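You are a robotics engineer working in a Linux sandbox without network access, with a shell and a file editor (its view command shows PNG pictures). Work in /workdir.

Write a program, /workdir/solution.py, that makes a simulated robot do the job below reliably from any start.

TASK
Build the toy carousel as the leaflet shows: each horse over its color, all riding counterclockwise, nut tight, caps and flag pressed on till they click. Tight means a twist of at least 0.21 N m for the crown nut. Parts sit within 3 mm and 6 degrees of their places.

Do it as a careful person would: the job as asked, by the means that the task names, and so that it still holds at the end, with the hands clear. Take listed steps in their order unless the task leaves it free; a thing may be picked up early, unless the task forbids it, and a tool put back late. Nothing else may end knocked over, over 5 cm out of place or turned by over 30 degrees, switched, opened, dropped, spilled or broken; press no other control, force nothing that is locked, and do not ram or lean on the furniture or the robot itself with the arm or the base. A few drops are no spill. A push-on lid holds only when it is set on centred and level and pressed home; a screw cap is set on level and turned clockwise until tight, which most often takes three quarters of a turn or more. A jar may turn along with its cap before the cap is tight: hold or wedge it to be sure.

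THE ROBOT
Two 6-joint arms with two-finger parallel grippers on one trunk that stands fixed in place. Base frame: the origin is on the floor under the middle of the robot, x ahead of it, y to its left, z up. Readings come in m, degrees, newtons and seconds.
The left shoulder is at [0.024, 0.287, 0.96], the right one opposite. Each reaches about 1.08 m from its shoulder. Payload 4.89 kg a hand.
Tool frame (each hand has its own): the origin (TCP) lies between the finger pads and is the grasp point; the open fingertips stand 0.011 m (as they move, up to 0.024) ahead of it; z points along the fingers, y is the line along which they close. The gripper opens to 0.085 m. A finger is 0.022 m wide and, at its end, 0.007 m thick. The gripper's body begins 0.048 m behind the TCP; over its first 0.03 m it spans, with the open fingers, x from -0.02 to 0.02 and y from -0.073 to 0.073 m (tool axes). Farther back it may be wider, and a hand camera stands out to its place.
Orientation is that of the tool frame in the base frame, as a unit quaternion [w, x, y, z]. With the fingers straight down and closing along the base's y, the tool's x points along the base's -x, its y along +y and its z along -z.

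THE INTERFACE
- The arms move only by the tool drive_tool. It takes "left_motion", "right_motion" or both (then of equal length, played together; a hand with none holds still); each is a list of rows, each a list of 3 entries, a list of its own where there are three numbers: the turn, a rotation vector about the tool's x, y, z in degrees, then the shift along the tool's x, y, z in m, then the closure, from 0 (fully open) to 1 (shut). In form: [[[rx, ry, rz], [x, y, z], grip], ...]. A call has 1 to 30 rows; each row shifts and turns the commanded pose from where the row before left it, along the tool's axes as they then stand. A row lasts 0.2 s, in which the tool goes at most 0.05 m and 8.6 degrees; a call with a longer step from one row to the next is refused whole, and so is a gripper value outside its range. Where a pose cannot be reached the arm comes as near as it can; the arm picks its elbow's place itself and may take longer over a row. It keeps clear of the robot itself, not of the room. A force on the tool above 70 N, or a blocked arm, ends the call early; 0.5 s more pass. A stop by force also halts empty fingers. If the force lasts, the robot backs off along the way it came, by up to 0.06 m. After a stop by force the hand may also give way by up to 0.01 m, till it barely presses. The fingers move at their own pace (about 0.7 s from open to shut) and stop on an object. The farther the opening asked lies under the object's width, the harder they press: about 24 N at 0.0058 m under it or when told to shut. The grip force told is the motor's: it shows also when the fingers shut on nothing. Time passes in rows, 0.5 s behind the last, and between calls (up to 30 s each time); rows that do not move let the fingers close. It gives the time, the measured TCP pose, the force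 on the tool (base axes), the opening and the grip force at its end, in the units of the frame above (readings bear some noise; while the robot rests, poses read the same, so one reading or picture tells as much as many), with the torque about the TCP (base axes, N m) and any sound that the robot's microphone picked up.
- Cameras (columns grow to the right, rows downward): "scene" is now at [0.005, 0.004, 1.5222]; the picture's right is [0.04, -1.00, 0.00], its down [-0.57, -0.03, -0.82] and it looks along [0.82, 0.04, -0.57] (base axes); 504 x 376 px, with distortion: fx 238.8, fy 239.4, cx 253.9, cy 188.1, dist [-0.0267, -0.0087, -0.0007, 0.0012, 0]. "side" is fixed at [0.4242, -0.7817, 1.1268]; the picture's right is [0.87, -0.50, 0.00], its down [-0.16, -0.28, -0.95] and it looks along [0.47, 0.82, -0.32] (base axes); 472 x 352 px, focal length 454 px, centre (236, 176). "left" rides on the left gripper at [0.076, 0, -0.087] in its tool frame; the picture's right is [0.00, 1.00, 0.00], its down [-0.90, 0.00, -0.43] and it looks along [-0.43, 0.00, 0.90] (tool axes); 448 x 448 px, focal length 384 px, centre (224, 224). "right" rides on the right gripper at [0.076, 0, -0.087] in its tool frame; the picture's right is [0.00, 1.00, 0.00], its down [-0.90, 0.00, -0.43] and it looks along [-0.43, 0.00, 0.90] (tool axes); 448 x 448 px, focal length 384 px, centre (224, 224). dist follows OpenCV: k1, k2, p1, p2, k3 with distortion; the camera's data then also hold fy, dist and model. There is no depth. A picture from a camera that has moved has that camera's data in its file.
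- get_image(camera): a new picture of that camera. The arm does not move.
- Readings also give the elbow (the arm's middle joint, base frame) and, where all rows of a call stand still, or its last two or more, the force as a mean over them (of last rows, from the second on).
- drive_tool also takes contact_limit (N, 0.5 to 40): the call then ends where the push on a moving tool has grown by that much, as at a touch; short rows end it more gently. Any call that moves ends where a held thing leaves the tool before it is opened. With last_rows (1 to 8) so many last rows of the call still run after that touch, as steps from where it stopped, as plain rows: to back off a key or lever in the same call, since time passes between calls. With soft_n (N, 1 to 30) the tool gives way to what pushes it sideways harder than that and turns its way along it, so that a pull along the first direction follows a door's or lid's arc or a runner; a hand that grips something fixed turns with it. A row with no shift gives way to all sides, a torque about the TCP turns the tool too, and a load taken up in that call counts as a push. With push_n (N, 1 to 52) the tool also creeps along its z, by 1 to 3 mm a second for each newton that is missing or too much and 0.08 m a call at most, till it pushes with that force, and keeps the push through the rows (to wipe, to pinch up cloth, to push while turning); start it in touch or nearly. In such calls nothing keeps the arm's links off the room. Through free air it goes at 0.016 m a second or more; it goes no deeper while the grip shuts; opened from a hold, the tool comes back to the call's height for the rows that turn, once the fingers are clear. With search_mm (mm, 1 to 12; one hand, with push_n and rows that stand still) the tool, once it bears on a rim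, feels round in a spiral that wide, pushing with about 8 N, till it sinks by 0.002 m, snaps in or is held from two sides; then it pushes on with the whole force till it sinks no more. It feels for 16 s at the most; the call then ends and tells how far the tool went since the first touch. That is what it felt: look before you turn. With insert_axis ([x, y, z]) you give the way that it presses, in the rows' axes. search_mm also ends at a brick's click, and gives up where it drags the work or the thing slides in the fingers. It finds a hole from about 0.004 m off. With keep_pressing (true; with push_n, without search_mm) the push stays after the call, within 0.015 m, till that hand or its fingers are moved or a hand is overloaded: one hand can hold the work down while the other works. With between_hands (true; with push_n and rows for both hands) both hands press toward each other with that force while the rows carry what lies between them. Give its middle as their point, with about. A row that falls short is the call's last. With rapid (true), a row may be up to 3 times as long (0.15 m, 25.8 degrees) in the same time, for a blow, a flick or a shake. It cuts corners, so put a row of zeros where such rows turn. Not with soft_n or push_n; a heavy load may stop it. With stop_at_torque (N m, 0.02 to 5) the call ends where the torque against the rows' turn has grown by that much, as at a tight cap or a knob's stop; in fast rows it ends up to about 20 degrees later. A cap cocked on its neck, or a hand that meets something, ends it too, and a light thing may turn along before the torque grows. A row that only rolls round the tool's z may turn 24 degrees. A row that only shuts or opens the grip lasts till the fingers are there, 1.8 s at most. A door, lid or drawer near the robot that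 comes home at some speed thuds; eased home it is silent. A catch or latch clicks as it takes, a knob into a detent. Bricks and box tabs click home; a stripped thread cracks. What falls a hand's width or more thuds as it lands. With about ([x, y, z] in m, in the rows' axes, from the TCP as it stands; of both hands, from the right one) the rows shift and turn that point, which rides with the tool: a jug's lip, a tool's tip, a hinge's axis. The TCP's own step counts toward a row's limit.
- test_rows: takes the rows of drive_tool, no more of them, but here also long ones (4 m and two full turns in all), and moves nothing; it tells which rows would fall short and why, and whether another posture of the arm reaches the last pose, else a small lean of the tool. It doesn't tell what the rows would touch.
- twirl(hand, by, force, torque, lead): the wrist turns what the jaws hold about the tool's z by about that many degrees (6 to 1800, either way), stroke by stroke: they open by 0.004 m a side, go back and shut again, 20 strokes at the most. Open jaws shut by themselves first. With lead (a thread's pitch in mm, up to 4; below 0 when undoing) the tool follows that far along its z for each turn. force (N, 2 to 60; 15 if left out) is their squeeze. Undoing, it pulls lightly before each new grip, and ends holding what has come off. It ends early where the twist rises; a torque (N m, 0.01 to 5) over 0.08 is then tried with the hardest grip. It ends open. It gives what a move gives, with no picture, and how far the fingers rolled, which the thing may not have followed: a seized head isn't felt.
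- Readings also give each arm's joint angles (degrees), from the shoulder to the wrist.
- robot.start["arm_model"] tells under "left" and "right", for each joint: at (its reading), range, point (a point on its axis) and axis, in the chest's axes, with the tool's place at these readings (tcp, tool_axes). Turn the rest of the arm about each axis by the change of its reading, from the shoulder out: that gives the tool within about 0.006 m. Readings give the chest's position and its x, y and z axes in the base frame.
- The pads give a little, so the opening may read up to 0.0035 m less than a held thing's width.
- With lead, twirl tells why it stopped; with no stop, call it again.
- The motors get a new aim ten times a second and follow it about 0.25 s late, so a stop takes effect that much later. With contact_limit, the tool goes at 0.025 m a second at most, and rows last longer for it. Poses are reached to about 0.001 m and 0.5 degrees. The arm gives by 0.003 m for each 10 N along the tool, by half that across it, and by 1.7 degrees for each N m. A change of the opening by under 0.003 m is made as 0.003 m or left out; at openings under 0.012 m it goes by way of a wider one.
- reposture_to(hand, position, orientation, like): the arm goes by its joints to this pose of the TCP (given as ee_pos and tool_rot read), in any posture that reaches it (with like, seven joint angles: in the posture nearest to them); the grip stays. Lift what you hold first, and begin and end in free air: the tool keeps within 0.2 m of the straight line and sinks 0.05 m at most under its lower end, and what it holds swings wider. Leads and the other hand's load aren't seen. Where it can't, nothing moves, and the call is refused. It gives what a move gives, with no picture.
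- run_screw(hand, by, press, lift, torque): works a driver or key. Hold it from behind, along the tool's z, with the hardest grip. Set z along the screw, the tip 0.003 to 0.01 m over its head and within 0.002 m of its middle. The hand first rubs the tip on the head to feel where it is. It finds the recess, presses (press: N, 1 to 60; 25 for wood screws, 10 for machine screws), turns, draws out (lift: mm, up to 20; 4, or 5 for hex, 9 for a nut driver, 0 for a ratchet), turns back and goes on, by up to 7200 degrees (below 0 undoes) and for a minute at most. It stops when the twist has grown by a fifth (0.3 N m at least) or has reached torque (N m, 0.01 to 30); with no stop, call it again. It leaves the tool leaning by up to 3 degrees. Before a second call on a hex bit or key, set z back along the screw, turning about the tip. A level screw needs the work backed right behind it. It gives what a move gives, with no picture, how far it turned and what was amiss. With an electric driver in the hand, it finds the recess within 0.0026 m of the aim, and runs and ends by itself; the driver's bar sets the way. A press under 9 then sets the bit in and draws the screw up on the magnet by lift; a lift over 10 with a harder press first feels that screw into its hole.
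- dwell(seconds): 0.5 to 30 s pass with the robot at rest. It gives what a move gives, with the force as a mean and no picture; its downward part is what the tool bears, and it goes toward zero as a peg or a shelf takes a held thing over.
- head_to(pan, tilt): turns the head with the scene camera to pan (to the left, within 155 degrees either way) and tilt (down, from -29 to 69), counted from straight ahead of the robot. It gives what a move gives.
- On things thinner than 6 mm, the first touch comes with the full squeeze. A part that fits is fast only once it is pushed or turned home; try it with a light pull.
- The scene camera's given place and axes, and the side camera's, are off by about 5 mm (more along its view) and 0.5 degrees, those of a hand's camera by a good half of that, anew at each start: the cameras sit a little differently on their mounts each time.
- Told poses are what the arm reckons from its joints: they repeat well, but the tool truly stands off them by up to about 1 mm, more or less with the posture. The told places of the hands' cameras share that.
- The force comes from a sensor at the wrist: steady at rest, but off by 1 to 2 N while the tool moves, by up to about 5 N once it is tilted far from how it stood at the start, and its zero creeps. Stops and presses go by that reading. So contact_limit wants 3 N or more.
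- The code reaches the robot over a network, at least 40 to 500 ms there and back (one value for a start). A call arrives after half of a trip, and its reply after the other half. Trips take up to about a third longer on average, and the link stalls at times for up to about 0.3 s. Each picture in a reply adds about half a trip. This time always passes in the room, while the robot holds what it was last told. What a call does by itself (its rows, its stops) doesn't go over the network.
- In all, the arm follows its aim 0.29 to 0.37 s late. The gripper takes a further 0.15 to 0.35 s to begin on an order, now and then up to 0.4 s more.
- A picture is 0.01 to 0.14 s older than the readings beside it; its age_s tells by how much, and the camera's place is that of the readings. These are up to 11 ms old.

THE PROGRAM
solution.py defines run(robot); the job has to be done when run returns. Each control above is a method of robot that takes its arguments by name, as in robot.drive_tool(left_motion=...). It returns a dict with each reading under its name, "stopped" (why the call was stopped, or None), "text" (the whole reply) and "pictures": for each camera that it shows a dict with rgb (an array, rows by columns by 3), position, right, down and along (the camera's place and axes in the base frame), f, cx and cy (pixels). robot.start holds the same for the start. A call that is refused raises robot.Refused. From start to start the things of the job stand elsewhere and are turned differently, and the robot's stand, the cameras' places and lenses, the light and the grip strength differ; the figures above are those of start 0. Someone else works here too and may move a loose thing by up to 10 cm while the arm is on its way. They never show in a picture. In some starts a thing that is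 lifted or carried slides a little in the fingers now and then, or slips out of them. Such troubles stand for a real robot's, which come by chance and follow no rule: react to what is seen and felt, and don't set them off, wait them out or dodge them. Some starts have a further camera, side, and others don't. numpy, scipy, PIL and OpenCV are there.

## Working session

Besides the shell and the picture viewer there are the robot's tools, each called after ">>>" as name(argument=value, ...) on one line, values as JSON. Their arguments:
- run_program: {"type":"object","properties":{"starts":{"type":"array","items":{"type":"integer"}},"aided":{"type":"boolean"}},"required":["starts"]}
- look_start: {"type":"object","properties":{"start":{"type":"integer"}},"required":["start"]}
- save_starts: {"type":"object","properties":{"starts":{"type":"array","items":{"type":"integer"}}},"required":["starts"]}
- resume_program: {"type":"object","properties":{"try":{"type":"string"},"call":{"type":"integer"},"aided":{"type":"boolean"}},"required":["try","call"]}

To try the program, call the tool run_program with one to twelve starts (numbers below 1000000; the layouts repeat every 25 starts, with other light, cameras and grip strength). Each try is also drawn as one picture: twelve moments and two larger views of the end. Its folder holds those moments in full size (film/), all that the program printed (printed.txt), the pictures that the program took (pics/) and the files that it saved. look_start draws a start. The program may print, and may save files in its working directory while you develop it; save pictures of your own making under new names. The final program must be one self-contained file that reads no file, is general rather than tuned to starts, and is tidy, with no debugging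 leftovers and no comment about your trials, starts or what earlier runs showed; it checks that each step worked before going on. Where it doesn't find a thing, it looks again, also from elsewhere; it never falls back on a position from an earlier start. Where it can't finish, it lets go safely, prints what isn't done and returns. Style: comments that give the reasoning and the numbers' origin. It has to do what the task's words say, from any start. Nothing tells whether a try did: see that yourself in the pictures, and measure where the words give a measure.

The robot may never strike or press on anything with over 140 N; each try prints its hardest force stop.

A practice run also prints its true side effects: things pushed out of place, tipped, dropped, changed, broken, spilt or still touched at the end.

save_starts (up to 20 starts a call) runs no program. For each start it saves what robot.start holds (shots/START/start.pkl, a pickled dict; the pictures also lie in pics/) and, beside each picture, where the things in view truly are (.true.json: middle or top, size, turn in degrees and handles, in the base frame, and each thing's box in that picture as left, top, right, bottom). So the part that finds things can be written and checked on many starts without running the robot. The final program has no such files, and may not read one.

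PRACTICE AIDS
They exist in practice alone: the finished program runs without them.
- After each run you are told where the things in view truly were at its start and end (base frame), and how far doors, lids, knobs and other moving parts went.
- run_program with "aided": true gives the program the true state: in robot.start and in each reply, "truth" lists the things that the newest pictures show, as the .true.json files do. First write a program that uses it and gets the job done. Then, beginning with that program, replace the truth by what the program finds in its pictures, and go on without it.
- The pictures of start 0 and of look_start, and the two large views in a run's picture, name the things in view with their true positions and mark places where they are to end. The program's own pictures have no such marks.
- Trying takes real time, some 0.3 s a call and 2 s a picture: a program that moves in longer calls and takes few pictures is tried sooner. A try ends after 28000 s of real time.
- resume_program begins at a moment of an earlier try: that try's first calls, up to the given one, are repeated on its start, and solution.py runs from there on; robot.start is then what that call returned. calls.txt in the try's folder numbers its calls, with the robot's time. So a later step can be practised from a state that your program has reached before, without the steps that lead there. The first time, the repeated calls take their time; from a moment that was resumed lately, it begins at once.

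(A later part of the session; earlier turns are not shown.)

```bash
cd /workdir; ls; wc -l src/*.py; cat src/g_job.py
```

```text
build.sh
dev
dev.sh
f.sh
final_v1.py
final_v2.py
final_v3.py
final_v4.py
final_v5.py
g.sh
lean.pkl
pics
runs
shots
solution.py
src
src_v0
src_v1
src_v2
src_v3
src_v4
src_v5
src_v6
src_v7
src_v8
src_v9
start0
tmp
   123 src/a_geom.py
   293 src/b_shapes.py
   216 src/c_arm.py
   414 src/d_sight.py
   421 src/e_plan.py
   345 src/f_look.py
   595 src/g_job.py
  2407 total


# ---------------------------------------------------------------------------------------
# The job.
# ---------------------------------------------------------------------------------------

HOVER = 0.06            # the hand looks at a part from this far above its grasp,
ABOVE = 0.025           # and at a pin with the part held this far above it
CREEP = 2 * MM          # a row's step where a touch is due: it then ends at under 10 N
TOUCH = 4               # N; the force reading is off by 1 to 2 N in motion
HARDEST = 56            # N; push fits take 45 N at the most
TWIST = 0.3             # N m; well over the 0.21 asked, as the reading is off by about 0.05
PITCH = 1.25            # mm, of the rod's thread
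FASTENED = ('cap', 'nut', 'flag')
SEARCHED = ('pole', 'nut', 'flag')      # these are held stiffly enough to be rubbed about
# Offsets for a part that has caught: a widening spiral whose steps cross its middle.
PECKS = np.array([k ** 0.6 * np.array([np.cos(2.6 * k), np.sin(2.6 * k), 0])
                  for k in range(10)]) * 0.9 * MM


class Job:
    def __init__(self, robot):
        self.robot = robot
        self.world = Planner(robot)
        self.lookout = Lookout(robot, self.world)
        self.deck = self.world.deck
        self.bend = 15          # degrees that an elbow is to have left with the hand over the rod
        self.is_true = False    # the horses were seen to stand right, and nothing hit them since

    def mounted(self, kind):
        return [part for part in self.world.kind(kind) if part.on is self.deck]

    def build(self):
        """Go on step by step. After trouble, look and try anew, a dozen times for each part;
        every third time, the whole table is looked over first."""
        self.lookout.survey()
        troubles, is_stuck = Counter(), False
        for _ in range(150):
            try:
                self.empty_hands()
                if is_stuck:
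                    is_stuck = False
                    self.lookout.review()
                self.find_lost()
                if self.advance():
                    return
            except (Trouble, self.robot.Refused) as trouble:
                print(f'Trouble: {trouble}')
                done = sum(part.on is self.deck for part in self.world.parts)
                troubles[done] += 1
                is_stuck = troubles[done] % 3 == 0
                if troubles[done] > 11:
                    raise
        raise Trouble('no headway')

    def advance(self):
        """Work at the first of the leaflet's steps that isn't done. True when all are."""
        if not self.bring_near():
            return False
        for kind in STEPS:
            if kind == 'canopy' and not self.true_up():
                return False
            if not self.mount_next(kind):
                return False
        return True

    def find_lost(self):
        """What is nowhere to be seen may have got under the canopy."""
        try:
            self.lookout.find_lost()
        except Trouble:
            if not self.uncover():
                raise
            self.lookout.find_lost()

    # -- Taking and setting down --------------------------------------------------------

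    def reach_for(self, move):
        """Hover over the part till it is seen to lie still, then go down round it."""
        world, arm, part = self.world, move.arm, move.part
        for _ in range(3):
            before = part.pose
            world.go(arm, moved(part.pose @ inv(move.grasp), HOVER * UP), move.opening)
            self.lookout.look(arm, part)
            if part.lost or part.on and part.on.lost:
                raise Trouble(f'the {part.name} is not where it was')
            if part.kind != 'horse' and not is_upright(before):
                # However far it is seen to be rolled, the closing line stays level.
                roll = spin(turn_of(inv(before) @ part.pose)[2])
                move.grasp, move.to = move.grasp @ roll, move.to @ roll
            T = part.pose @ inv(move.grasp)
            cost = world.rate(arm, T[None], (move.opening,),
                              world.posts(part, *world.pole_at(part.pose)), margin=0)
            if np.isinf(cost) or norm(turn_of(inv(arm.aim) @ T)) > 30:
                raise Trouble(f'the {part.name} has to be taken in another way')
            if norm(part.pose[:3, 3] - before[:3, 3]) < 4 * MM:
                self.descend(arm, T)
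                return
        raise Trouble(f'the {part.name} keeps moving')

    def descend(self, arm, T):
        arm.play(arm.line(moved(T, 0.03 * UP), 0.02))
        if arm.play(arm.line(T, 4 * MM), touch=TOUCH + 1) and arm.aim[2, 3] > T[2, 3] + 3 * MM:
            raise Trouble('the fingers met something on their way down')

    def pick(self, move):
        arm, part = move.arm, move.part
        self.reach_for(move)
        arm.set_opening(0)
        width = arm.read('gripper_width')
        if not 0.8 * move.width - 1.5 * MM < width < move.width + 4 * MM:
            arm.set_opening(move.opening)
            part.lost = part.fallen = part.kind in STEPS
            raise Trouble(f'the fingers missed the {part.name}')
        # The pads centre the part and square it up; what is left of the arm's error is a
        # turn about the closing line and a shift across it.
        error = inv(arm.measured()) @ part.pose @ inv(move.grasp)
        arm.taken = pose(turn_of(error) * (0, 1, 0), error[:3, 3] * (1, 0, 1)) @ move.grasp
        arm.load, arm.grasp, arm.width = part, arm.taken, width
        arm.origin, part.on = (part.pose, part.on), None

    def release(self, arm):
        part = arm.load
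        self.world.relocate(part, arm.measured() @ arm.grasp)
        arm.load = None
        arm.set_opening(min(arm.width + RELEASE, WIDE_OPEN))

    def put_down(self, arm, to):
        """Lower the held part till the table takes it."""
        world, part = self.world, arm.load
        to = moved(to, (world.table - put(to, part.shape.corners)[:, 2].min()) * UP)
        world.go(arm, moved(to @ inv(arm.grasp), 0.03 * UP))
        self.lookout.look(arm)
        T = to @ inv(arm.grasp)
        arm.play(arm.line(moved(T, 0.03 * UP)))
        arm.play(arm.line(moved(T, -3 * MM * UP), CREEP), touch=TOUCH)
        self.release(arm)
        part.stops += 1
        T = stood_up(part.pose) if is_upright(to) else part.pose
        world.relocate(part, moved(T, (to[2, 3] - T[2, 3]) * UP))
        part.lost = part.fallen = not is_upright(to)      # it may roll or topple
        # A part that was turned over may overhang the fingers, so they leave along their length.
        back = arm.aim @ shift(z=-0.04)
        if arm.reaches(arm.joints(back)):
            arm.play(arm.line(back, 0.015))

    def transfer(self, move):
        self.is_true &= move.part is not self.deck
        self.pick(move)
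        self.put_down(move.arm, move.to)

    def put_away(self, arm):
        """Lay the held part on a free spot, as it was taken; a pole goes back in the rack."""
        world, part = self.world, arm.load
        was, holder = arm.origin
        if holder is world.rack and not holder.lost:
            world.go(arm, moved(was @ inv(arm.grasp), 0.04 * UP))
            view = self.lookout.look(arm)
            if not holder.lost and self.lower(arm, was, moved(was, 19 * MM * UP), view.tool):
                self.release(arm)
                part.on = holder
                return
        T = stood_up(was) if is_upright(was) else was
        stops = [set_down(part.shape, spin(heading) @ T, spot)
                 for spot in world.spots(part) for heading in range(0, 360, 45)]
        cost = world.rate(arm, np.reshape(stops, (-1, 4, 4)) @ inv(arm.grasp),
                          (arm.width, arm.width + RELEASE), world.posts(), 0.03, -3 * MM)
        if not np.isfinite(cost).any():
            raise Trouble(f'there is no place to put the {part.name} down')
        self.put_down(arm, stops[cost.argmin()])
        part.lost = part.fallen = part is not self.deck     # it may have been seen wrongly

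    def empty_hands(self):
        """After trouble: note what has fallen, and put away what is still held."""
        for arm in self.world.arms:
            part = arm.load
            if part and arm.holds():
                self.put_away(arm)
            elif part:
                T = arm.measured() @ arm.grasp
                T = set_down(part.shape, T, np.r_[T[:2, 3], self.world.table])
                self.world.relocate(part, T)
                arm.load, part.lost, part.fallen = None, True, part is not self.deck
                self.is_true &= norm((T - self.deck.pose)[:2, 3]) > part.shape.radius + 0.2
                self.robot.dwell(seconds=2)     # it may still be rolling
                arm.set_opening(min(arm.width + RELEASE, WIDE_OPEN))

    # -- Mounting -------------------------------------------------------------------------

    def mount_next(self, kind):
        """Mount one more part of a kind, or make the last one fast. True when all are done."""
        world = self.world
        for part in self.mounted(kind):
            if kind in FASTENED and not part.fast and part.tries < (7 if kind == 'nut' else 3):
                if kind != 'flag' or not self.set_right(part):
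                    part.tries += 1
                    (self.tighten if kind == 'nut' else self.press)(part)
                return False
        loose = [part for part in world.kind(kind) if part.on is not self.deck]
        if not loose:
            return True
        move, disc = self.choose(kind, loose)
        if move is None:
            if self.bend < 45 and all(map(world.can_take, loose)):
                self.bend += 10     # it is their places that no hand gets to
            else:
                self.set_free(loose)
            return False
        if kind == 'canopy' and not move.is_relay:
            # Once held, it hides the whole carousel from the camera.
            if self.lookout.visit(move.arm, self.deck.pose[:3, 3] + 0.12 * UP, 0.24):
                self.lookout.look(move.arm)
        self.pick(move)
        move.part.disc = disc
        if move.is_relay:
            self.put_down(move.arm, move.to)
        else:
            self.insert(move.arm, move.to)
        return False

    def choose(self, kind, loose):
        """The next carry. The far discs come first, while nothing stands before them."""
        world, deck = self.world, self.deck
        taken = [part.disc for part in self.mounted(kind)]
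        discs = [None] if len(world.kind(kind)) == 1 else sorted(
            (c for c in COLOURS if c not in taken), key=lambda c: -(deck.pose @ SEATS[c])[0, 3])
        rise, plans = (STEPS[kind][1] + 15) * MM, []
        for way, disc in product((world.direct, world.relay), discs):
            move = cheapest(way(part, deck.pose @ seat_of(kind, disc), rise)
                            for part in loose if kind != 'horse' or part.colour == disc)
            plans += [(move, disc)] if move else []
            if move and move.cost < GOOD + 10 * move.is_relay:
                break
        return min(plans, key=lambda plan: plan[0].cost, default=(None, None))

    def set_free(self, parts):
        """No hand gets at these parts: push one out, or else take away what hems it in."""
        if any(map(self.shove, parts)):
            return
        move = next(filter(None, map(self.world.make_room, parts)), None)
        if move:
            self.transfer(move)
        elif not (self.uncover() or any(map(self.open_up, parts))):
            for part in parts:
                part.lost = part.fallen = True      # it may have been seen wrongly
            raise Trouble(f'no way was found to bring a {parts[0].kind} to its place')

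    def shove(self, part):
        """Push a part out of a tight place. Tells whether there was a way."""
        world, before = self.world, part.pose
        stroke = part.nudges < 3 and not world.can_take(part) and world.stroke(part)
        if not stroke:
            return False
        part.nudges += 1
        arm, start, end = stroke
        world.go(arm, moved(start, HOVER * UP), 0.0)
        self.lookout.look(arm)
        if not part.lost and norm((part.pose - before)[:3, 3]) < 4 * MM:
            self.descend(arm, start)
            arm.play(arm.line(end, 5 * MM), touch=2 * TOUCH)
            part.pose = moved(part.pose, (arm.aim - start)[:3, 3])
            part.lost = part.fallen = True
        return True

    def open_up(self, part):
        """Swing a horse aside that stands over a fallen part; if that doesn't lay the part
        bare, it may sweep it out. Tells whether it did."""
        def hinders(angle):
            return not world.would_help(part, horse, world.set_on(horse) @ spin(angle))

        world = self.world
        for horse in sorted(self.mounted('horse'), key=lambda p: norm(p.middle() - part.middle())):
            if norm((horse.middle() - part.middle())[:2]) > 0.06 or world.can_take(part):
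                break
            off = turn_of(inv(world.set_on(horse)) @ horse.pose)[2]
            self.is_true = False
            if self.swing(horse, sorted(off + np.array([40, -40, 60, -60]), key=hinders)):
                part.lost = part.fallen = True
                return True
        return False

    def uncover(self):
        """Take the canopy off again, if no nut holds it. Tells whether it did."""
        canopy = self.world.canopy
        is_loose = canopy.on and not canopy.lost and not self.mounted('nut') and canopy.stops < 6
        move = is_loose and self.world.aside(canopy, canopy.pose)
        if move:
            self.is_true = False
            self.pick(move)
            move.arm.nudge(STEPS['canopy'][1] * MM * UP, 5 * MM)
            self.put_down(move.arm, move.to)
        return bool(move)

    def target(self, part, to, view):
        """The held part's pose at its seat, and where it first meets the pin's tip or the
        hole. A round part keeps the heading of the pose to."""
        seat = self.deck.pose @ seat_of(part.kind, part.disc)
        if part.shape.is_round:
            seat = moved(to, seat[:3, 3] - to[:3, 3])
        if part.disc is None:
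            seat = moved(seat, np.r_[self.lookout.rod_top(view)[:2] - seat[:2, 3], 0])
        entry = moved(seat, STEPS[part.kind][1] * MM * UP)
        for pole in self.world.pole_at(seat):
            entry[:2, 3] = put(pole.pose, POLE.height * UP[None])[0, :2]
        return seat, entry

    def hover(self, arm, to):
        """Hold the part over its entry, so high that the pin still shows past it, and look
< truncated lines 346-350 >
...      # If the carousel was moved, a round part may have to be turned to suit the arm.
            turns = wrap(HEADINGS) if part.shape.is_round else np.zeros(1)
            cost = abs(turns) / 4 + world.rate(
                arm, seat @ spin(turns) @ inv(arm.grasp), (arm.width, arm.width + RELEASE),
                world.posts(*world.pole_at(seat)), entry[2, 3] - seat[2, 3], 0)
            if np.isinf(cost.min()):
                raise Trouble(f'the {part.name} does not get to its place as it is held')
            turn = spin(turns[cost.argmin()])
            T = moved(entry @ turn, ABOVE * UP) @ inv(arm.grasp)
            if norm(T[:2, 3] - arm.aim[:2, 3]) < 0.01 and norm(turn_of(inv(T) @ arm.aim)) < 8:
                arm.play(arm.line(T, 0.01))
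            else:
                world.go(arm, T)
            view = self.lookout.look(arm, *world.pole_at(seat))
            if self.lookout.anchor().lost:
                raise Trouble('the carousel is not where it was')
            held = view.fits.get(part)
            has_slid = held and held.support < 0.45 and held.count > 60
            # The flag's foot is 20 mm wide as it is held, but 18.4 mm if it turns by 20 degrees.
            has_turned = part.kind == 'flag' and arm.read('gripper_width') < 19.4 * MM
            if (has_slid or has_turned) and part.tries < 2:
                part.tries += 1
                raise Trouble(f'the {part.name} has moved too far in the fingers')
            seat, entry = self.target(part, seat @ turn, view)
            if (norm(part.pose[:2, 3] - entry[:2, 3]) < 3 * MM
                    and norm(turn_of(inv(part.pose) @ entry)) < 1.5):
                break
        return seat, entry, view.tool

    def insert(self, arm, to):
        part = arm.load
        part.clicks = self.clicks()
        for _ in range(3):
            to, entry, tool = self.hover(arm, to)
            if self.lower(arm, to, entry, tool):
                break
        else:
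            raise Trouble(f'the {part.name} does not go on')
        if part.kind == 'cap':
            # Held, it stays level and its pole upright; at about 20 N the fingers slide.
            self.push(arm, part, 20, 5 * MM)
            if not part.fast:       # let go under load, it could catch before it is home
                arm.play([arm.unloaded()])
        if part.kind == 'horse':
            self.rock_back(arm, to)
        self.release(arm)
        part.on, part.tries, part.nudges = self.deck, 0, 0
        part.pose = moved(to, (self.world.set_on(part)[2, 3] - to[2, 3]) * UP)
        self.confirm(arm, part)

    def lower(self, arm, seat, entry, tool):
        """Bring the held part from over its entry down to its seat; True if it got there,
        else it is drawn back. tool is the tool's pose as the last picture told it."""
        depth, rest = entry[2, 3] - seat[2, 3], STEPS[arm.load.kind][2] * MM
        # A thread that takes hold of a held nut jolts the carousel, so the nut drops onto it.
        end = rest + 3.5 * MM if arm.load.kind == 'nut' else -2 * MM
        if self.engage(arm, moved(arm.aim, entry[:3, 3] - (tool @ arm.grasp)[:3, 3]), entry):
            # A leaning pole is met at its tip, and then drawn upright.
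            if norm(seat[:2, 3] - entry[:2, 3]) > 0.5 * MM:
                arm.nudge(np.r_[seat[:2, 3] - entry[:2, 3], 0], CREEP)
            # A long part rubs on its pin with up to 8 N, and may catch on the rod's steps.
            for attempt, limit in enumerate((6, 8, 10, 10, 12, 12)):
                if arm.height(seat) < max(rest, end) + 2.5 * MM:
                    return True
                if attempt:
                    # Rubbed to and fro under a light push, it drops as it crosses the middle.
                    arm.play([moved(arm.aim, 0.65 * by - 1.5 * MM * UP)
                              for by in np.repeat(PECKS[7::-1], 2, axis=0)])
                arm.nudge((end - arm.height(seat)) * UP, CREEP, limit + 4 * (depth > 0.03))
            # It may only have slid in the fingers; from so near, its weight takes it home.
            if arm.height(seat) < min(depth - 3 * MM, 14 * MM):
                return True
        arm.nudge((ABOVE - arm.height(entry)) * UP, 5 * MM)
        return False

    def engage(self, arm, start, entry):
        """Get the held part's bore over its pin, or a pole into its hole. By the pictures it
        is at its entry when the tool is at start, but they err by up to 2 mm."""
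        def sinks(limit):
            arm.nudge((start[2, 3] - 8 * MM - arm.aim[2, 3]) * UP, CREEP, limit)
            return arm.height(entry) < -depth

        kind = arm.load.kind
        depth = (5 if kind == 'cap' else 3) * MM    # a cap can catch on the 4 mm cone of its pole
        for attempt, offset in enumerate(PECKS):
            arm.nudge(np.r_[(start[:3, 3] + offset - arm.aim[:3, 3])[:2], 0], 0.01)
            if sinks(TOUCH):
                return True
            early = arm.height(entry)
            if early > 12 * MM:
                return False
            if early > 1 * MM and attempt == 0:
                # It hangs lower than was thought. If it was seen in the fingers, it is that
                # much farther along the camera's line of sight.
                sight = (arm.aim @ arm.grasp)[:3, 3] - put(arm.aim, CAMERA_PLACE[None])[0]
                by = -early * (UP if kind == 'pole' else sight / sight[2])
                arm.taken = arm.grasp = inv(arm.aim) @ moved(arm.aim @ arm.grasp, by)
                start = moved(start, -by)
            if kind in SEARCHED:
                # A firmer push comes first: it may be on the slope of the mouth already.
                if not sinks(2 * TOUCH):
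                    arm.feel_for_hole()
                return arm.height(entry) < -depth
            # It is lifted for each new try, since rubbing would only drag a pole along.
            arm.nudge(3 * MM * UP)
        return False

    def rock_back(self, arm, seat):
        """A horse is heavier in front and tips its pole forward as far as the hole lets it.
        Drawn back once, it levers the pole's foot to the front of the hole, and itself comes
        to the back of its play on the pole. Then both stay upright."""
        arm.play([moved(arm.unloaded(), -back * MM * seat[:3, 0])
                  for back in (0, 2, 3.5, 3.5, 3.5, 2.6, 1.7, 0.8)])

    def confirm(self, arm, part):
        """See that a part which was let go sits where it should."""
        arm.play(arm.through(self.world.climb(arm, arm.aim, 0.045)[1:], arm.aim))
        fit = self.lookout.look(arm, part).fits.get(part)
        if fit and fit.share > 0.5 and fit.support < 0.3 and fit.count > 15:
            part.on, part.lost, part.fallen, part.fast = None, True, True, False
            raise Trouble(f'the {part.name} did not stay in its place')

    # -- Making fast ----------------------------------------------------------------------

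    def clicks(self):
        return sum(arm.clicks for arm in self.world.arms)

    def push(self, arm, part, most, travel):
        """Press down, harder step by step, till the part clicks, the force is the most
        allowed or the hand has gone so far."""
        # The arm gives twice as much along the tool as across it. The aim allows for that and
        # keeps the hand in its place, for a pole under load leans wherever it is let.
        step = arm.aim[:3, :3] @ (GIVE * -8 * arm.aim[2, :3])
        start = arm.read('ee_pos')
        for _ in range(16):
            gone, force = start - arm.read('ee_pos'), arm.read('wrist_force') - arm.idle_force
            part.fast = self.clicks() > part.clicks
            if part.fast or force[2] > most or gone[2] > travel:
                return
            arm.play([moved(arm.aim, step + 0.7 * gone * (1, 1, 0))], rest=3)

    def press(self, part):
        """Push a cap or the flag home with the fingertips. On the flag they stand 7 mm
        apart, astride its staff and pennant."""
        world, is_flag = self.world, part.kind == 'flag'
        opening, top = (7 * MM, 16.6 * MM) if is_flag else (0.0, CAP.height)
        headings = bearing(part.pose[:2, 0]) + (np.array([0, 180]) if is_flag else HEADINGS)
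        # A leaning hand bears with the lower edge of its tips, which are 22 mm wide.
        T = np.concatenate([tool_at((0, 0, top), headings, tilt)
                            @ shift(np.sign(tilt) * 10.5 * MM, 0, -fingertip(opening))
                            for tilt in (0, *range(10, 50, 5), -10, -20, -30)])
        posts = world.posts(part, *world.pole_at(part.pose))
        best = world.best_pose(moved(T, part.pose[:3, 3]), (opening,), posts, 0.03)
        if best is None:
            raise Trouble(f'no hand gets at the {part.name}')
        arm, T, before = *best, part.pose[:3, 3]
        world.go(arm, moved(T, 0.035 * UP), opening)
        self.lookout.look(arm, part)
        if self.lookout.anchor().lost or norm(part.pose[:3, 3] - before) > 8 * MM:
            return
        arm.play(arm.line(moved(T, part.pose[:3, 3] - before + 8 * MM * UP), 0.01), rest=4)
        if arm.nudge(-16 * MM * UP, CREEP, TOUCH):
            self.push(arm, part, HARDEST, 8 * MM)
        if is_flag:
            # So narrow an opening isn't kept exactly, and a pinched staff would come along.
            arm.opening += RELEASE
            arm.play(arm.line(moved(arm.unloaded(), 2 * MM * UP)), rest=6)
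        self.confirm(arm, part)
        part.fast = self.clicks() > part.clicks

    def tighten(self, nut):
        """Screw the nut down by two more turns, or till it is tight."""
        world, opening = self.world, 27 * MM + ROOM
        T = world.over_rod(self.deck.pose, nut.pose[2, 3] - self.deck.pose[2, 3] + 3 * MM)
        best = world.best_pose(T, (opening,), world.posts(), 0.0)
        if best is None:
            raise Trouble('no hand gets upright over the nut')
        arm, T = best
        world.go(arm, world.raised(arm, T, 0.04), opening)
        view = self.lookout.look(arm, nut)
        if self.lookout.anchor().lost or norm(self.deck.pose[:2, 3] - T[:2, 3]) > 8 * MM:
            return
        place = np.r_[self.lookout.rod_top(view)[:2], nut.pose[2, 3] + 3 * MM + fingertip(27 * MM)]
        T = moved(T, place - T[:3, 3])
        arm.play(arm.through(world.climb(arm, T, 0.02)[:0:-1], arm.aim))
        if arm.play(arm.line(T, CREEP), touch=TOUCH) and arm.aim[2, 3] > T[2, 3] + 3 * MM:
            raise Trouble('the fingers met something on their way down')
        stop = arm.note(self.robot.twirl(hand=arm.name, by=720, lead=PITCH, torque=TWIST))
        nut.pose = moved(nut.pose, (arm.measured()[2, 3] - T[2, 3]) * UP)
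        arm.aim = arm.measured()
        arm.set_opening(opening)
        self.confirm(arm, nut)
        gap = nut.pose[2, 3] - self.deck.pose[2, 3] - STEPS['nut'][0] * MM
        nut.fast = 'torque asked for' in (stop or '') and gap < 2.5 * MM

    def true_up(self):
        """Look the horses over while they can still be got at. True if all stand right."""
        if not (self.is_true or self.mounted('nut') or self.uncover()):
            self.lookout.inspect(self.mounted('horse'))
            self.is_true = not any([self.set_right(horse) for horse in self.mounted('horse')])
        return self.is_true or bool(self.mounted('nut'))

    def set_right(self, part):
        """Take a mounted part anew if it is turned by over 3 degrees, or leans so far that a
        cap on it is 2 mm off (the job allows 6 and 3). Tells whether it did."""
        off = turn_of(inv(self.world.set_on(part)) @ part.pose)[2]
        # A long turn is made in stages, each with a new grip.
        stages = dict.fromkeys(off - np.clip(off, -most, most) for most in (60, 30, 15))
        # Pressing its cap on may have left a horse about to tip, so each is rocked back once more.
        is_due = part.kind == 'horse' and part.nudges == 0
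        return (is_due or abs(off) > 3 or lean(part.pose) > 1) and self.swing(part, stages)

    def swing(self, part, angles):
        """Turn a mounted part on its pin, to the first of some angles from its right heading
        that a hand can bring it to. Tells whether it did."""
        world = self.world
        for angle in angles if part.nudges < 8 else ():
            if move := world.turning(part, world.set_on(part) @ spin(angle)):
                break
        else:
            return False
        part.nudges += 1
        self.reach_for(move)
        arm, to = move.arm, world.set_on(part) @ spin(angle)
        try:
            arm.set_opening(0)
            arm.play(np.array(arm.line(to, CREEP, part.pose)) @ inv(move.grasp))
            if part.kind == 'horse':
                self.rock_back(arm, to)
        finally:    # a hand that left with its fingers shut would pull the pole out
            arm.set_opening(move.width + RELEASE)
        part.pose = to
        self.confirm(arm, part)
        return True

    def bring_near(self):
        """The nut is turned with the hand upright over the rod. If the deck stands too far off
        for that, it is carried the least way that will do; parts in that way go first."""
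        def cost(T):
            things = world.in_the_way(deck, T, 12 * MM)
            way = norm((T - deck.pose)[:2, 3]) + sum(p.shape.radius for p in things)
            return np.inf if world.rack in things else way

        world, deck = self.world, self.deck
        if world.is_near(deck.pose, 12 if world.canopy.on else self.bend):
            return True
        places = [moved(deck.pose, np.r_[by, 0])
                  for by in grid((-0.16, -0.08), (0, 0.085), 0.008).reshape(-1, 2)]
        to = min((T for T in places if world.is_near(T, self.bend + 5)), key=cost, default=None)
        if to is None or np.isinf(cost(to)):
            return True
        if world.canopy.on:
            return not self.uncover()
        things = world.in_the_way(deck, to, 12 * MM)
        move = cheapest([world.aside(part, part.pose, deck.posts(to)) for part in things]
                        or [world.carry(deck, deck.pose, to, 0.03)])
        if move:
            self.transfer(move)
        return not (move or any(map(self.shove, things)))

    def finish(self):
        """Let go of everything, get clear, and tell what isn't done."""
        try:
            self.empty_hands()
            for arm in self.world.arms:
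                self.world.park(arm)
        except (Trouble, self.robot.Refused) as trouble:
            print(f'Not done: getting the hands clear, as {trouble}.')
        for kind in STEPS:
            parts = self.world.kind(kind)
            left = [p for p in parts if p.on is not self.deck or kind in FASTENED and not p.fast]
            if left:
                print(f'Not done: {kind} ({len(left)} of {len(parts)}).')


def run(robot):
    job = Job(robot)
    try:
        job.build()
    except (Trouble, robot.Refused) as trouble:
        print(f'Giving up: {trouble}')
    finally:
        job.finish()
```

```bash
cd /workdir; cat src/e_plan.py
```

```text
# ---------------------------------------------------------------------------------------
# Planning: which hand takes a part how, and by which way it goes.
# ---------------------------------------------------------------------------------------

# Where the pads may meet each kind of part (mm): the point, the part's width there, the turns
# that the closing line may have from the part's y, and how far the tips may go past the point.
# The first hold is the best: a pole along the pads' whole length doesn't turn in them. The
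# pennant stands aslant between them, so that the camera doesn't see it edge on.
ACROSS, EITHER_WAY, ENDWISE = [(0, 0, 0)], [(0, 0, 0), (0, 0, 180)], [(90, 0, 0), (-90, 0, 0)]
HOLDS = {
    'column': [((0, 0, 94), 38, ACROSS, (10,))],
    'pole': [((0, 0, 77), 7.8, ACROSS, (17,)), ((0, 0, 93), 7.8, ACROSS, (12,))],
    'horse': [((x, 0, 30), 16, EITHER_WAY, (8,)) for x in (0, -21, 21)],
    'cap': [((0, 0, 8), 17.5, ACROSS, (4, 2.5))],
    'canopy': [((0, 0, 52), 29.7, ACROSS, (7, 5, 3))],
    'nut': [((0, 0, 7.5), 27, ACROSS, (5, 3.5, 2))],
    'flag': [((0, 0, 8), 19, [(0, 0, 25), (0, 0, 205)], (4, 2.5))],
    'deck': [((0, 0, 168), 7.5, [(0, 0, turn) for turn in range(0, 360, 20)], (10,))],
}
# Further holds for a fallen part: wherever it lies free along its length, cap and nut by their
# ends, and a horse by chest and tail, by rump and hind feet, or by the head.
LYING_HOLDS = {
    'column': [((0, 0, z), 38, ACROSS, (10,)) for z in (72, 52, 28)],
    'pole': [((0, 0, 49), 14.3, ACROSS, (5, 3.5, 2))]
    + [((0, 0, z), 7.8, ACROSS, (9, 5)) for z in (97, 70, 20)],
    'horse': [((-5, 0, 27), 63, [(0, 0, 90), (0, 0, -90)], (8, 5, 3)),
              ((-22, 0, 19.5), 39, ENDWISE, (6, 3)),
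              ((23, 0, 54), 16, EITHER_WAY, (6, 3))],
    'cap': [((0, 0, 8.2), 16.5, ENDWISE, (4, 2.5))],
    'nut': [((0, 0, 6.3), 12.6, ENDWISE, (7, 4))],
}
ROOM = 14 * MM          # the fingers go down this much wider than the part (or half that),
RELEASE = 9 * MM        # and let go by this much
STEEPEST = 56           # degrees from straight down; beyond it the wrist nears the table
SLANT = 0.55            # the sine of how far the closing line may be off level
HEADINGS = np.arange(0, 360, 10.0)
STRAYS = 0.1            # how far someone else may move a thing
GOOD = 12               # a plan that costs less has room to spare


class Move:
    """One carry: the arm, the part's pose in its tool frame, the part's width between the
    pads, how wide the fingers go down round it, and its pose afterwards."""

    def __init__(self, cost, part, arm=None, grasp=None, width=None, opening=None, to=None):
        self.cost, self.part, self.arm = cost, part, arm
        self.grasp, self.width, self.opening, self.to = grasp, width, opening, to
        self.is_relay = False


def cheapest(moves):
    return min(filter(None, moves), key=lambda move: move.cost, default=None)


def grasps(kind, upright):
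    """Yields, for each hold and turn of the closing line, the part's width, the line's direction,
    and tool poses in the part's frame (pitches about the line x spots on the pads) with costs."""
    holds = HOLDS[kind] + ([] if upright else LYING_HOLDS.get(kind, []))
    for rank, (point, width, turns, depths) in enumerate(holds):
        x, depth = np.array(list(product((0, -3, 3, -6, 6), depths))).T
        cost = abs(x) / 12 + (depths[0] - depth) / 4 + 3 * (rank > 0)
        on_pad = pose(place=-np.c_[x * MM, 0 * x, fingertip(width * MM) - depth * MM])
        pitched = tool_at(np.zeros(3), 0, np.arange(-172.5, 181, 7.5))[:, None] @ on_pad
        for line in pose(turns, np.array(point) * MM):
            yield width * MM, line[:3, 1], line @ pitched, cost


def level_spins(part, T, line):
    """Groups of turns about the bore by which a part at T is held with the closing line fairly
    level; within a group the hand leans alike."""
    if not has_heading(part, T):
        return [HEADINGS]
    spins = np.zeros(1)
    if part.kind != 'horse' and not is_upright(T) and abs(line[2]) < 0.5:
        spins = bearing(T[2, :2]) - bearing(line) + np.arange(0, 360, 45)
    return spins[abs(spin(spins)[:, :3, :3] @ line @ T[2, :3]) < SLANT, None]


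def balls_of(part, T):
    return np.c_[put(T, part.shape.balls[:, :3]), part.shape.balls[:, 3]]


class Planner:
    """Knows where the things are, and finds poses and ways among them."""

    def __init__(self, robot):
        self.arms = [Arm(robot, 'left'), Arm(robot, 'right')]
        self.parts = make_kit()
        self.deck, self.canopy, self.rack = self.parts[:3]
        self.table = 0.74       # a usual table's height, till the cameras have measured it
        self.caution = []       # further posts, where unseen things may stand
        self.cells = grid((0.4, -0.8), (1.1, 0.8), 0.01)
        self.bare = np.zeros(self.cells.shape[:2], bool)    # cells that showed the table's top

    def kind(self, kind):
        return [part for part in self.parts if part.kind == kind]

    def relocate(self, part, T):
        """A part takes along what it carries."""
        for rider in self.parts:
            if rider.on is part:
                rider.pose = T @ inv(part.pose) @ rider.pose
        part.pose = T

    def set_on(self, part):
        """A part's pose on the carousel: at its seat, or short of it if it is not yet fast."""
        short = 0 if part.fast else STEPS[part.kind][2] * MM
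        return self.deck.pose @ seat_of(part.kind, part.disc) @ shift(z=short)

    def pole_at(self, T):
        """The mounted pole that a part at T is on, in a list; it passes between the fingers."""
        return [pole for pole in self.kind('pole')
                if pole.on is self.deck and norm(pole.pose[:2, 3] - T[:2, 3]) < 0.01]

    def posts(self, *without):
        without = [*without, *(arm.load for arm in self.arms)]
        return np.vstack([np.zeros((0, 4)), *self.caution] + [
            p.posts() for p in self.parts
            if p.pose is not None and p not in without and (p.on is None or p.on not in without)])

    def gaps(self, arm, joints, balls, posts):
        """The least gap to things and to the table, for each posture."""
        T, links = arm.posture(joints)
        centres = np.concatenate([put(T, balls[:, :3]), links], -2)
        radii = np.r_[balls[:, 3], np.full(links.shape[-2], 0.07)]
        return clearance(centres, radii, posts), (centres[..., 2] - radii).min(-1) - self.table

    def rate(self, arm, T, openings, posts, rise=0.0, margin=1.5 * MM):
        """The cost of tool poses: inf where the arm can't stand there or rise from there."""
        joints, above = arm.joints(T), arm.joints(moved(T, rise * UP))
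        tilt = 180 - lean(T)
        # The other arm waits beyond 0.45 m on its own side, and a wall may be near.
        wrist = -arm.side * (T[:, 1, 3] - arm.hand * T[:, 1, 2])
        fine = (arm.reaches(joints) & arm.reaches(above) & (tilt < STEEPEST + 1.5 - margin / MM)
                & (abs(joints[:, 5] - above[:, 5]) < 90) & (wrist > -0.28) & (wrist < 0.72))
        cost = np.full(len(T), np.inf)
        if fine.any():
            balls = np.vstack([hand_balls(w) for w in openings])
            gap, floor = self.gaps(arm, joints[fine], balls, posts)
            elbow = np.minimum(joints[fine, 2], above[fine, 2] + 5)
            # A camera on the upper side of a leaning hand sees little past the held part.
            cost[fine] = np.where(
                (gap > margin) & (floor > margin - 0.3 * MM),
                (tilt[fine] / 35) ** 2 + 2 * np.maximum(T[fine, 2, 0], 0)
                + (np.maximum(32 - elbow, 0) / 14) ** 2 + (np.maximum(9 - gap / MM, 0) / 4) ** 2
                + (joints[fine, 5] / 200) ** 2 + np.maximum(-wrist[fine], 0) * 3, np.inf)
        return cost

    def best_pose(self, T, openings, posts, rise):
        """The arm and the one of the tool poses T that suit best; None if there are none."""
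        cost = np.array([self.rate(arm, T, openings, posts, rise) for arm in self.arms])
        arm, index = np.unravel_index(cost.argmin(), cost.shape)
        return (self.arms[arm], T[index]) if np.isfinite(cost.min()) else None

    def carry(self, part, start, to, rise):
        """The best way to take a part from the pose start to the pose to in one grasp.
        rise is how far above its new place it has to come in."""
        around, others = (self.posts(part, *self.pole_at(T)) for T in (start, to))
        if part.kind != 'flag':     # a finger that meets its pennant only rolls it over
            around = np.vstack([around, part.posts(start) - (0, 0, 0, 2 * MM * (lean(start) > 8)),
                                *(p.posts() for p in self.parts if p.on is part)])
        floors = np.maximum(put(np.array([start, to]), part.shape.corners)[..., 2].min(1),
                            self.table) + 1.5 * MM
        best = Move(np.inf, part)
        for width, line, holds, costs in grasps(part.kind, is_upright(start)):
            pads, taken = hand_balls(width)[:15], level_spins(part, start, line)
            # Only a round part may end turned about its bore in another way than it was.
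            pairs = (zip(taken, taken) if has_heading(part, shift()) else
                     product(taken, level_spins(part, to, line)))
            for one, other in pairs:
                picks, places = start @ spin(one), to @ spin(other)
                ends = np.array([picks[0], places[0]])[:, None, None] @ holds
                slant = abs(ends[:, 0, 0, 2, 1])
                # The pads keep off what the part rests on, so it may be let go up to 4 mm high.
                lows = (put(ends, pads[:, :3])[..., 2] - pads[:, 3]).min(-1)
                high = np.maximum(floors[1] - lows[1], 0)
                fine = ((lows[0] > floors[0]) & (high < 4 * MM) & (slant.max() < SLANT)
                        & (lean(ends).min(0) > 180 - STEEPEST))
                own = np.where(fine, costs + high / (3 * MM) + 10 * slant @ slant, np.inf)
                for i, j in enumerate(own.argmin(1)):
                    hold, stops = holds[i, j], moved(places, high[i, j] * UP)
                    for arm, room in product(self.arms, (ROOM, ROOM / 2)):
                        cost = own[i, j] + GOOD * (room < ROOM)
                        if cost >= best.cost:
                            continue
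                        a = self.rate(arm, picks @ hold, (width + room,), around, 0.05)
                        if cost + a.min() >= best.cost:
                            continue
                        b = self.rate(arm, stops @ hold, (width, width + RELEASE), others, rise)
                        if part.kind == 'cap':
                            # Seen along its horse, a pole's tip is hidden or hard to make out.
                            b += 3 * ((stops @ hold)[:, :3, 1] @ to[:3, 1]) ** 8
                        cost, turn = cost + a.min() + 1.5 * b.min(), spin(one[a.argmin()])
                        if cost < best.cost:
                            best = Move(cost, part, arm, inv(turn @ hold), width, width + room,
                                        stops[b.argmin()] @ inv(turn))
        return best if best.arm else None

    def turning(self, part, to):
        """The way to turn a part on its pin to the pose to, if the hand is free all along."""
        move = self.carry(part, part.pose, to, 0)
        if move is None:
            return None
        way = np.array(move.arm.line(to, start=part.pose)) @ inv(move.grasp)
        cost = self.rate(move.arm, way, (move.width + RELEASE,),
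                         self.posts(part, *self.pole_at(to)), margin=0)
        return move if np.isfinite(cost).all() else None

    def can_take(self, part):
        return self.carry(part, part.pose, part.pose, 0) is not None

    def over_rod(self, deck_pose, height):
        """Upright tool poses on the rod's axis, with the tips that far over the table."""
        return tool_at(deck_pose[:3, 3] + (height + fingertip(27 * MM)) * UP, HEADINGS)

    def is_near(self, deck_pose, elbow):
        """Whether an arm stands upright over the rod with its elbow still bent by that much."""
        poses = self.over_rod(deck_pose, ROD_END.height - 10 * MM)
        return any((arm.reaches(joints) & (joints[:, 2] > elbow)).any()
                   for arm in self.arms for joints in [arm.joints(poses)])

    def is_table(self, point):
        return self.bare[norm(self.cells - point[:2]) < 0.02].any()

    def spots(self, part, reserved=()):
        """Some places on the table for a part that are free, also of the reserved posts; those
        that both arms reach well come first."""
        room = part.shape.radius + 0.02
        cells = self.cells[cv2.distanceTransform(np.uint8(self.bare), cv2.DIST_L2, 5) > room * 100]
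        for x, y, _, radius in [*self.posts(part), *reserved]:
            cells = cells[norm(cells - (x, y)) > radius + room + 0.01]
        cells, spots = cells[np.argsort(norm((cells - (0.66, 0)) * (1.5, 1)))], []
        while len(cells) and len(spots) < 5:
            spots.append(np.r_[cells[0], self.table])
            cells = cells[norm(cells - cells[0]) > 0.07]
        return spots

    def relay(self, part, to, rise):
        """A carry to a stop on the table, from which the part gets on: there it changes hands,
        or is taken anew. A fallen part is stood up; if need be it is first laid on its side,
        or let go so aslant that it topples there."""
        T = part.pose
        if not (self.can_take(part) and self.carry(part, to, to, rise)):
            return None
        move = None if part.kind == 'pole' else self.stopover(part, stood_up(T), to, rise)
        if move or part.kind == 'canopy' or is_upright(T) and part.kind != 'pole':
            return move
        side = stood_up(T, T[2, :3] * (part.kind != 'horse', 1, 0) + (0, 1e-6, 0))
        move = self.stopover(part, side, to, rise)
        if move is None and not is_upright(T):
            move = self.aside(part, T @ pose(turn_of(inv(T) @ side) / 3))
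        return move

    def stopover(self, part, rest, to, rise):
        """The best carry to a free spot where the part rests like that, at any heading."""
        best = None
        # Three stops should do; if it takes more, other spots are tried.
        for spot in self.spots(part)[part.stops // 3 % 4:]:
            for heading in range(0, 360, 30) if has_heading(part, rest) else [0]:
                stop, onward = set_down(part.shape, spin(heading) @ rest, spot), (to, rise)
                if not is_upright(stop) and part.kind != 'pole':
                    onward = set_down(part.shape, stood_up(stop), spot), 0.03
                first = self.carry(part, part.pose, stop, 0.03)
                second = first and self.carry(part, stop, *onward)
                if second:
                    first.cost += second.cost + 4
                    first.is_relay, best = True, cheapest([best, first])
            if best and best.cost < GOOD + 10:
                break
        return best

    def direct(self, part, to, rise):
        """A carry straight to the carousel. A hold that turns a part over is shallow, so it
        is used there only for a pole, which can't be stood up elsewhere."""
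        if is_upright(part.pose) or part.kind == 'pole':
            return self.carry(part, part.pose, to, rise)
        return None

    def in_the_way(self, part, T, margin):
        """The loose things that would be within margin of a part at T, the nearest first."""
        own = part.posts(T)
        gaps = {p: (norm(own[:, None, :2] - posts[:, :2]) - own[:, 3:] - posts[:, 3]).min()
                for p in self.parts if p is not part and p.on is None for posts in [p.posts()]}
        return sorted((p for p in gaps if gaps[p] < margin), key=gaps.get)

    def aside(self, part, rest, reserved=()):
        """The best carry to any free spot, where the part is let go like that."""
        spots = self.spots(part, reserved)[:3] if self.can_take(part) else []
        move = cheapest(self.carry(part, part.pose, set_down(part.shape, T, spot), 0.03)
                        for spot in spots for T in turned(part, rest)[::3])
        if move:
            move.cost, move.is_relay = move.cost + 3 * GOOD, True
        return move

    def would_help(self, part, thing, T):
        """Whether the part could be taken if the thing were at T."""
        was = thing.pose
        self.relocate(thing, T)
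        helps = self.can_take(part)
        self.relocate(thing, was)
        return helps

    def make_room(self, part):
        """A carry of something else that keeps the hands from a part: of a small thing to a
        free spot, or of the deck, with all that is on it, the least way that helps."""
        deck, blind = self.deck, []
        for thing in self.in_the_way(part, part.pose, 0.1):
            if thing.kind in STEPS and (move := self.aside(thing, thing.pose)):
                if self.would_help(part, thing, move.to):
                    return move
                blind.append(move)
        if not self.canopy.on and 0.1 < norm((part.middle() - deck.pose[:3, 3])[:2]) < 0.3:
            for far, way in product((0.04, 0.08, 0.12), spin(HEADINGS[::3])[:, :3, 0]):
                T = moved(deck.pose, far * way)
                if (self.is_near(T, 17) and self.is_table(T[:3, 3] + 0.12 * way)
                        and not self.in_the_way(deck, T, 4 * MM) and self.would_help(part, deck, T)
                        and (move := self.carry(deck, deck.pose, T, 0.03))):
                    return move
        return blind[0] if blind else None

    def stroke(self, part):
        """A stroke of the shut fingers that pushes a part out to where it can be taken: the
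        arm, and the tool's poses at both ends. None if there is none."""
        was, balls, posts = part.pose, balls_of(part, part.pose), self.posts(part)
        floor = max(put(was, part.shape.corners)[:, 2].min(), self.table)
        heart = np.r_[put(was, part.shape.heart[None])[0, :2], floor + 3 * MM]
        tips = np.concatenate([tool_at(heart, HEADINGS, tilt) for tilt in (0, 20, 35, 50, -20)])
        tips = tips @ shift(z=-fingertip(0))
        tips = moved(tips, abs(tips[:, 2, :1]) * 11 * MM * UP)      # half a fingertip's width
        for length in (0.04, 0.08):
            strokes = []
            for way in spin(HEADINGS[::2])[:, :3, 0]:
                steps = np.linspace(0, length, 5)[:, None] * way
                gaps = clearance(balls[:, :3] + steps[:, None], balls[:, 3], posts)
                # The table has to go on well beyond, as the part may roll.
                if (gaps.min() < min(gaps[0], 3 * MM) - 1.5 * MM
                        or not self.is_table(heart + (length + 0.07) * way)):
                    continue
                back = way * ((balls[:, :3] - heart) @ way - balls[:, 3] - 15 * MM).min()
                for arm in self.arms:
                    cost = self.rate(arm, moved(tips, back), (0,), self.posts(), 0.05)
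                    for step in steps[1:] + 8 * MM * way:
                        cost += self.rate(arm, moved(tips, back + step), (0,), posts, 0.05)
                    strokes.append((cost.min(), arm, moved(tips[cost.argmin()], back), way))
            for cost, arm, start, way in sorted(strokes, key=lambda stroke: stroke[0]):
                if np.isfinite(cost) and self.would_help(part, part, moved(was, length * way)):
                    return arm, start, moved(start, (length + 8 * MM) * way)
        return None

    def viewpoint(self, arm, target, distance, heading=0.0, tilt=0.0):
        """A tool pose whose camera looks at target from about that far; None if there is
        none. The heading counts from the direction in which the arm reaches out."""
        T = tool_at(target, bearing(target - arm.base) + heading, tilt)
        farther = distance + np.array([0, 0.03, 0.06, 0.1, 0.14])[:, None]
        T = T @ pose(place=-CAMERA_PLACE - CAMERA_AXIS * farther)
        fine = np.isfinite(self.rate(arm, T, (WIDE_OPEN,), self.posts(), margin=15 * MM))
        return T[fine][0] if fine.any() else None

    def climb(self, arm, T, height):
        """Postures that raise the tool: straight up as far as the arm reaches, and from
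        there by the shoulder alone, which swings it up and a little back."""
        count = int(np.ceil(height / 0.03))
        joints = arm.joints(moved(np.repeat(T[None], count + 1, 0),
                                  np.linspace(0, height, count + 1)[:, None] * UP))
        for i in range(1, count + 1):
            if not arm.reaches(joints[i]) or abs(joints[i] - joints[i - 1]).max() > 30:
                swing = np.degrees(height / count / (arm.upper + arm.fore))
                joints[i] = joints[i - 1] - swing * np.array([0, 1, 0, 1, 0, 0])
        return joints

    def raised(self, arm, T, height):
        return arm.posture(self.climb(arm, T, height)[-1])[0]

    def route(self, arm, goal, opening):
        """Tool poses up, and from there across and down to goal, no higher than it takes to
        pass everything by 12 mm. What slips out of the fingers then doesn't fall far."""
        balls = [hand_balls(arm.opening), hand_balls(opening)]
        balls = np.vstack(balls + ([balls_of(arm.load, arm.grasp)] if arm.load else []))
        posts = np.vstack([self.posts()] + [p.posts() + (0, 0, 0, STRAYS) for p in self.parts
                                            if p.lost and p.pose is not None])
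        if np.isnan(arm.joints(np.array([arm.aim, goal]))).any():
            raise Trouble('a pose is out of reach')
        heights = (0, 0.02, 0.045, 0.075, 0.11, 0.15, 0.2, 0.26, 0.32)
        ups, downs = ([(h, joints) for h in heights for joints in [self.climb(arm, T, h)]
                       if np.min(self.gaps(arm, joints[-1], balls, posts)) > 12 * MM]
                      for T in (arm.aim, goal))
        for _, up, down in sorted(((a + 1.1 * b, up, down[::-1]) for a, up in ups
                                   for b, down in downs), key=lambda way: way[0]):
            across = arm.sweep(up[-1], down[0])
            way = np.linspace(up[-1], down[0], 3 * len(across) + 1)
            if np.min(self.gaps(arm, way, balls, posts)) > 12 * MM:
                # A row of rest at each corner keeps the lagging arm from cutting it.
                rising = arm.through([*up[1:], *up[1:][-1:]], arm.aim)
                return rising, arm.through([*across, *down[:-1][:1], *down[1:]],
                                           (rising or [arm.aim])[-1])
        raise Trouble('there is no free way')

    def go(self, arm, goal, opening=None):
        """Move an arm, with the other one out of the way."""
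        for other in self.arms:
            if other is not arm:
                self.park(other)
        self.travel(arm, goal, arm.opening if opening is None else opening)

    def park(self, arm):
        """Beside the table's front corner, where the other arm doesn't come."""
        place = np.array([0.48, -0.52 * arm.side, 1.04])
        if norm(arm.aim[:3, 3] - place) > 0.02:
            self.travel(arm, tool_at(place), arm.opening)

    def travel(self, arm, goal, opening):
        rising, onward = self.route(arm, goal, opening)
        if opening != arm.opening:
            # The fingers move only once they are clear of what they have let go.
            if rising:
                arm.play(rising, rest=0)
            arm.set_opening(opening)
            rising = []
        arm.play(rising + onward)
```

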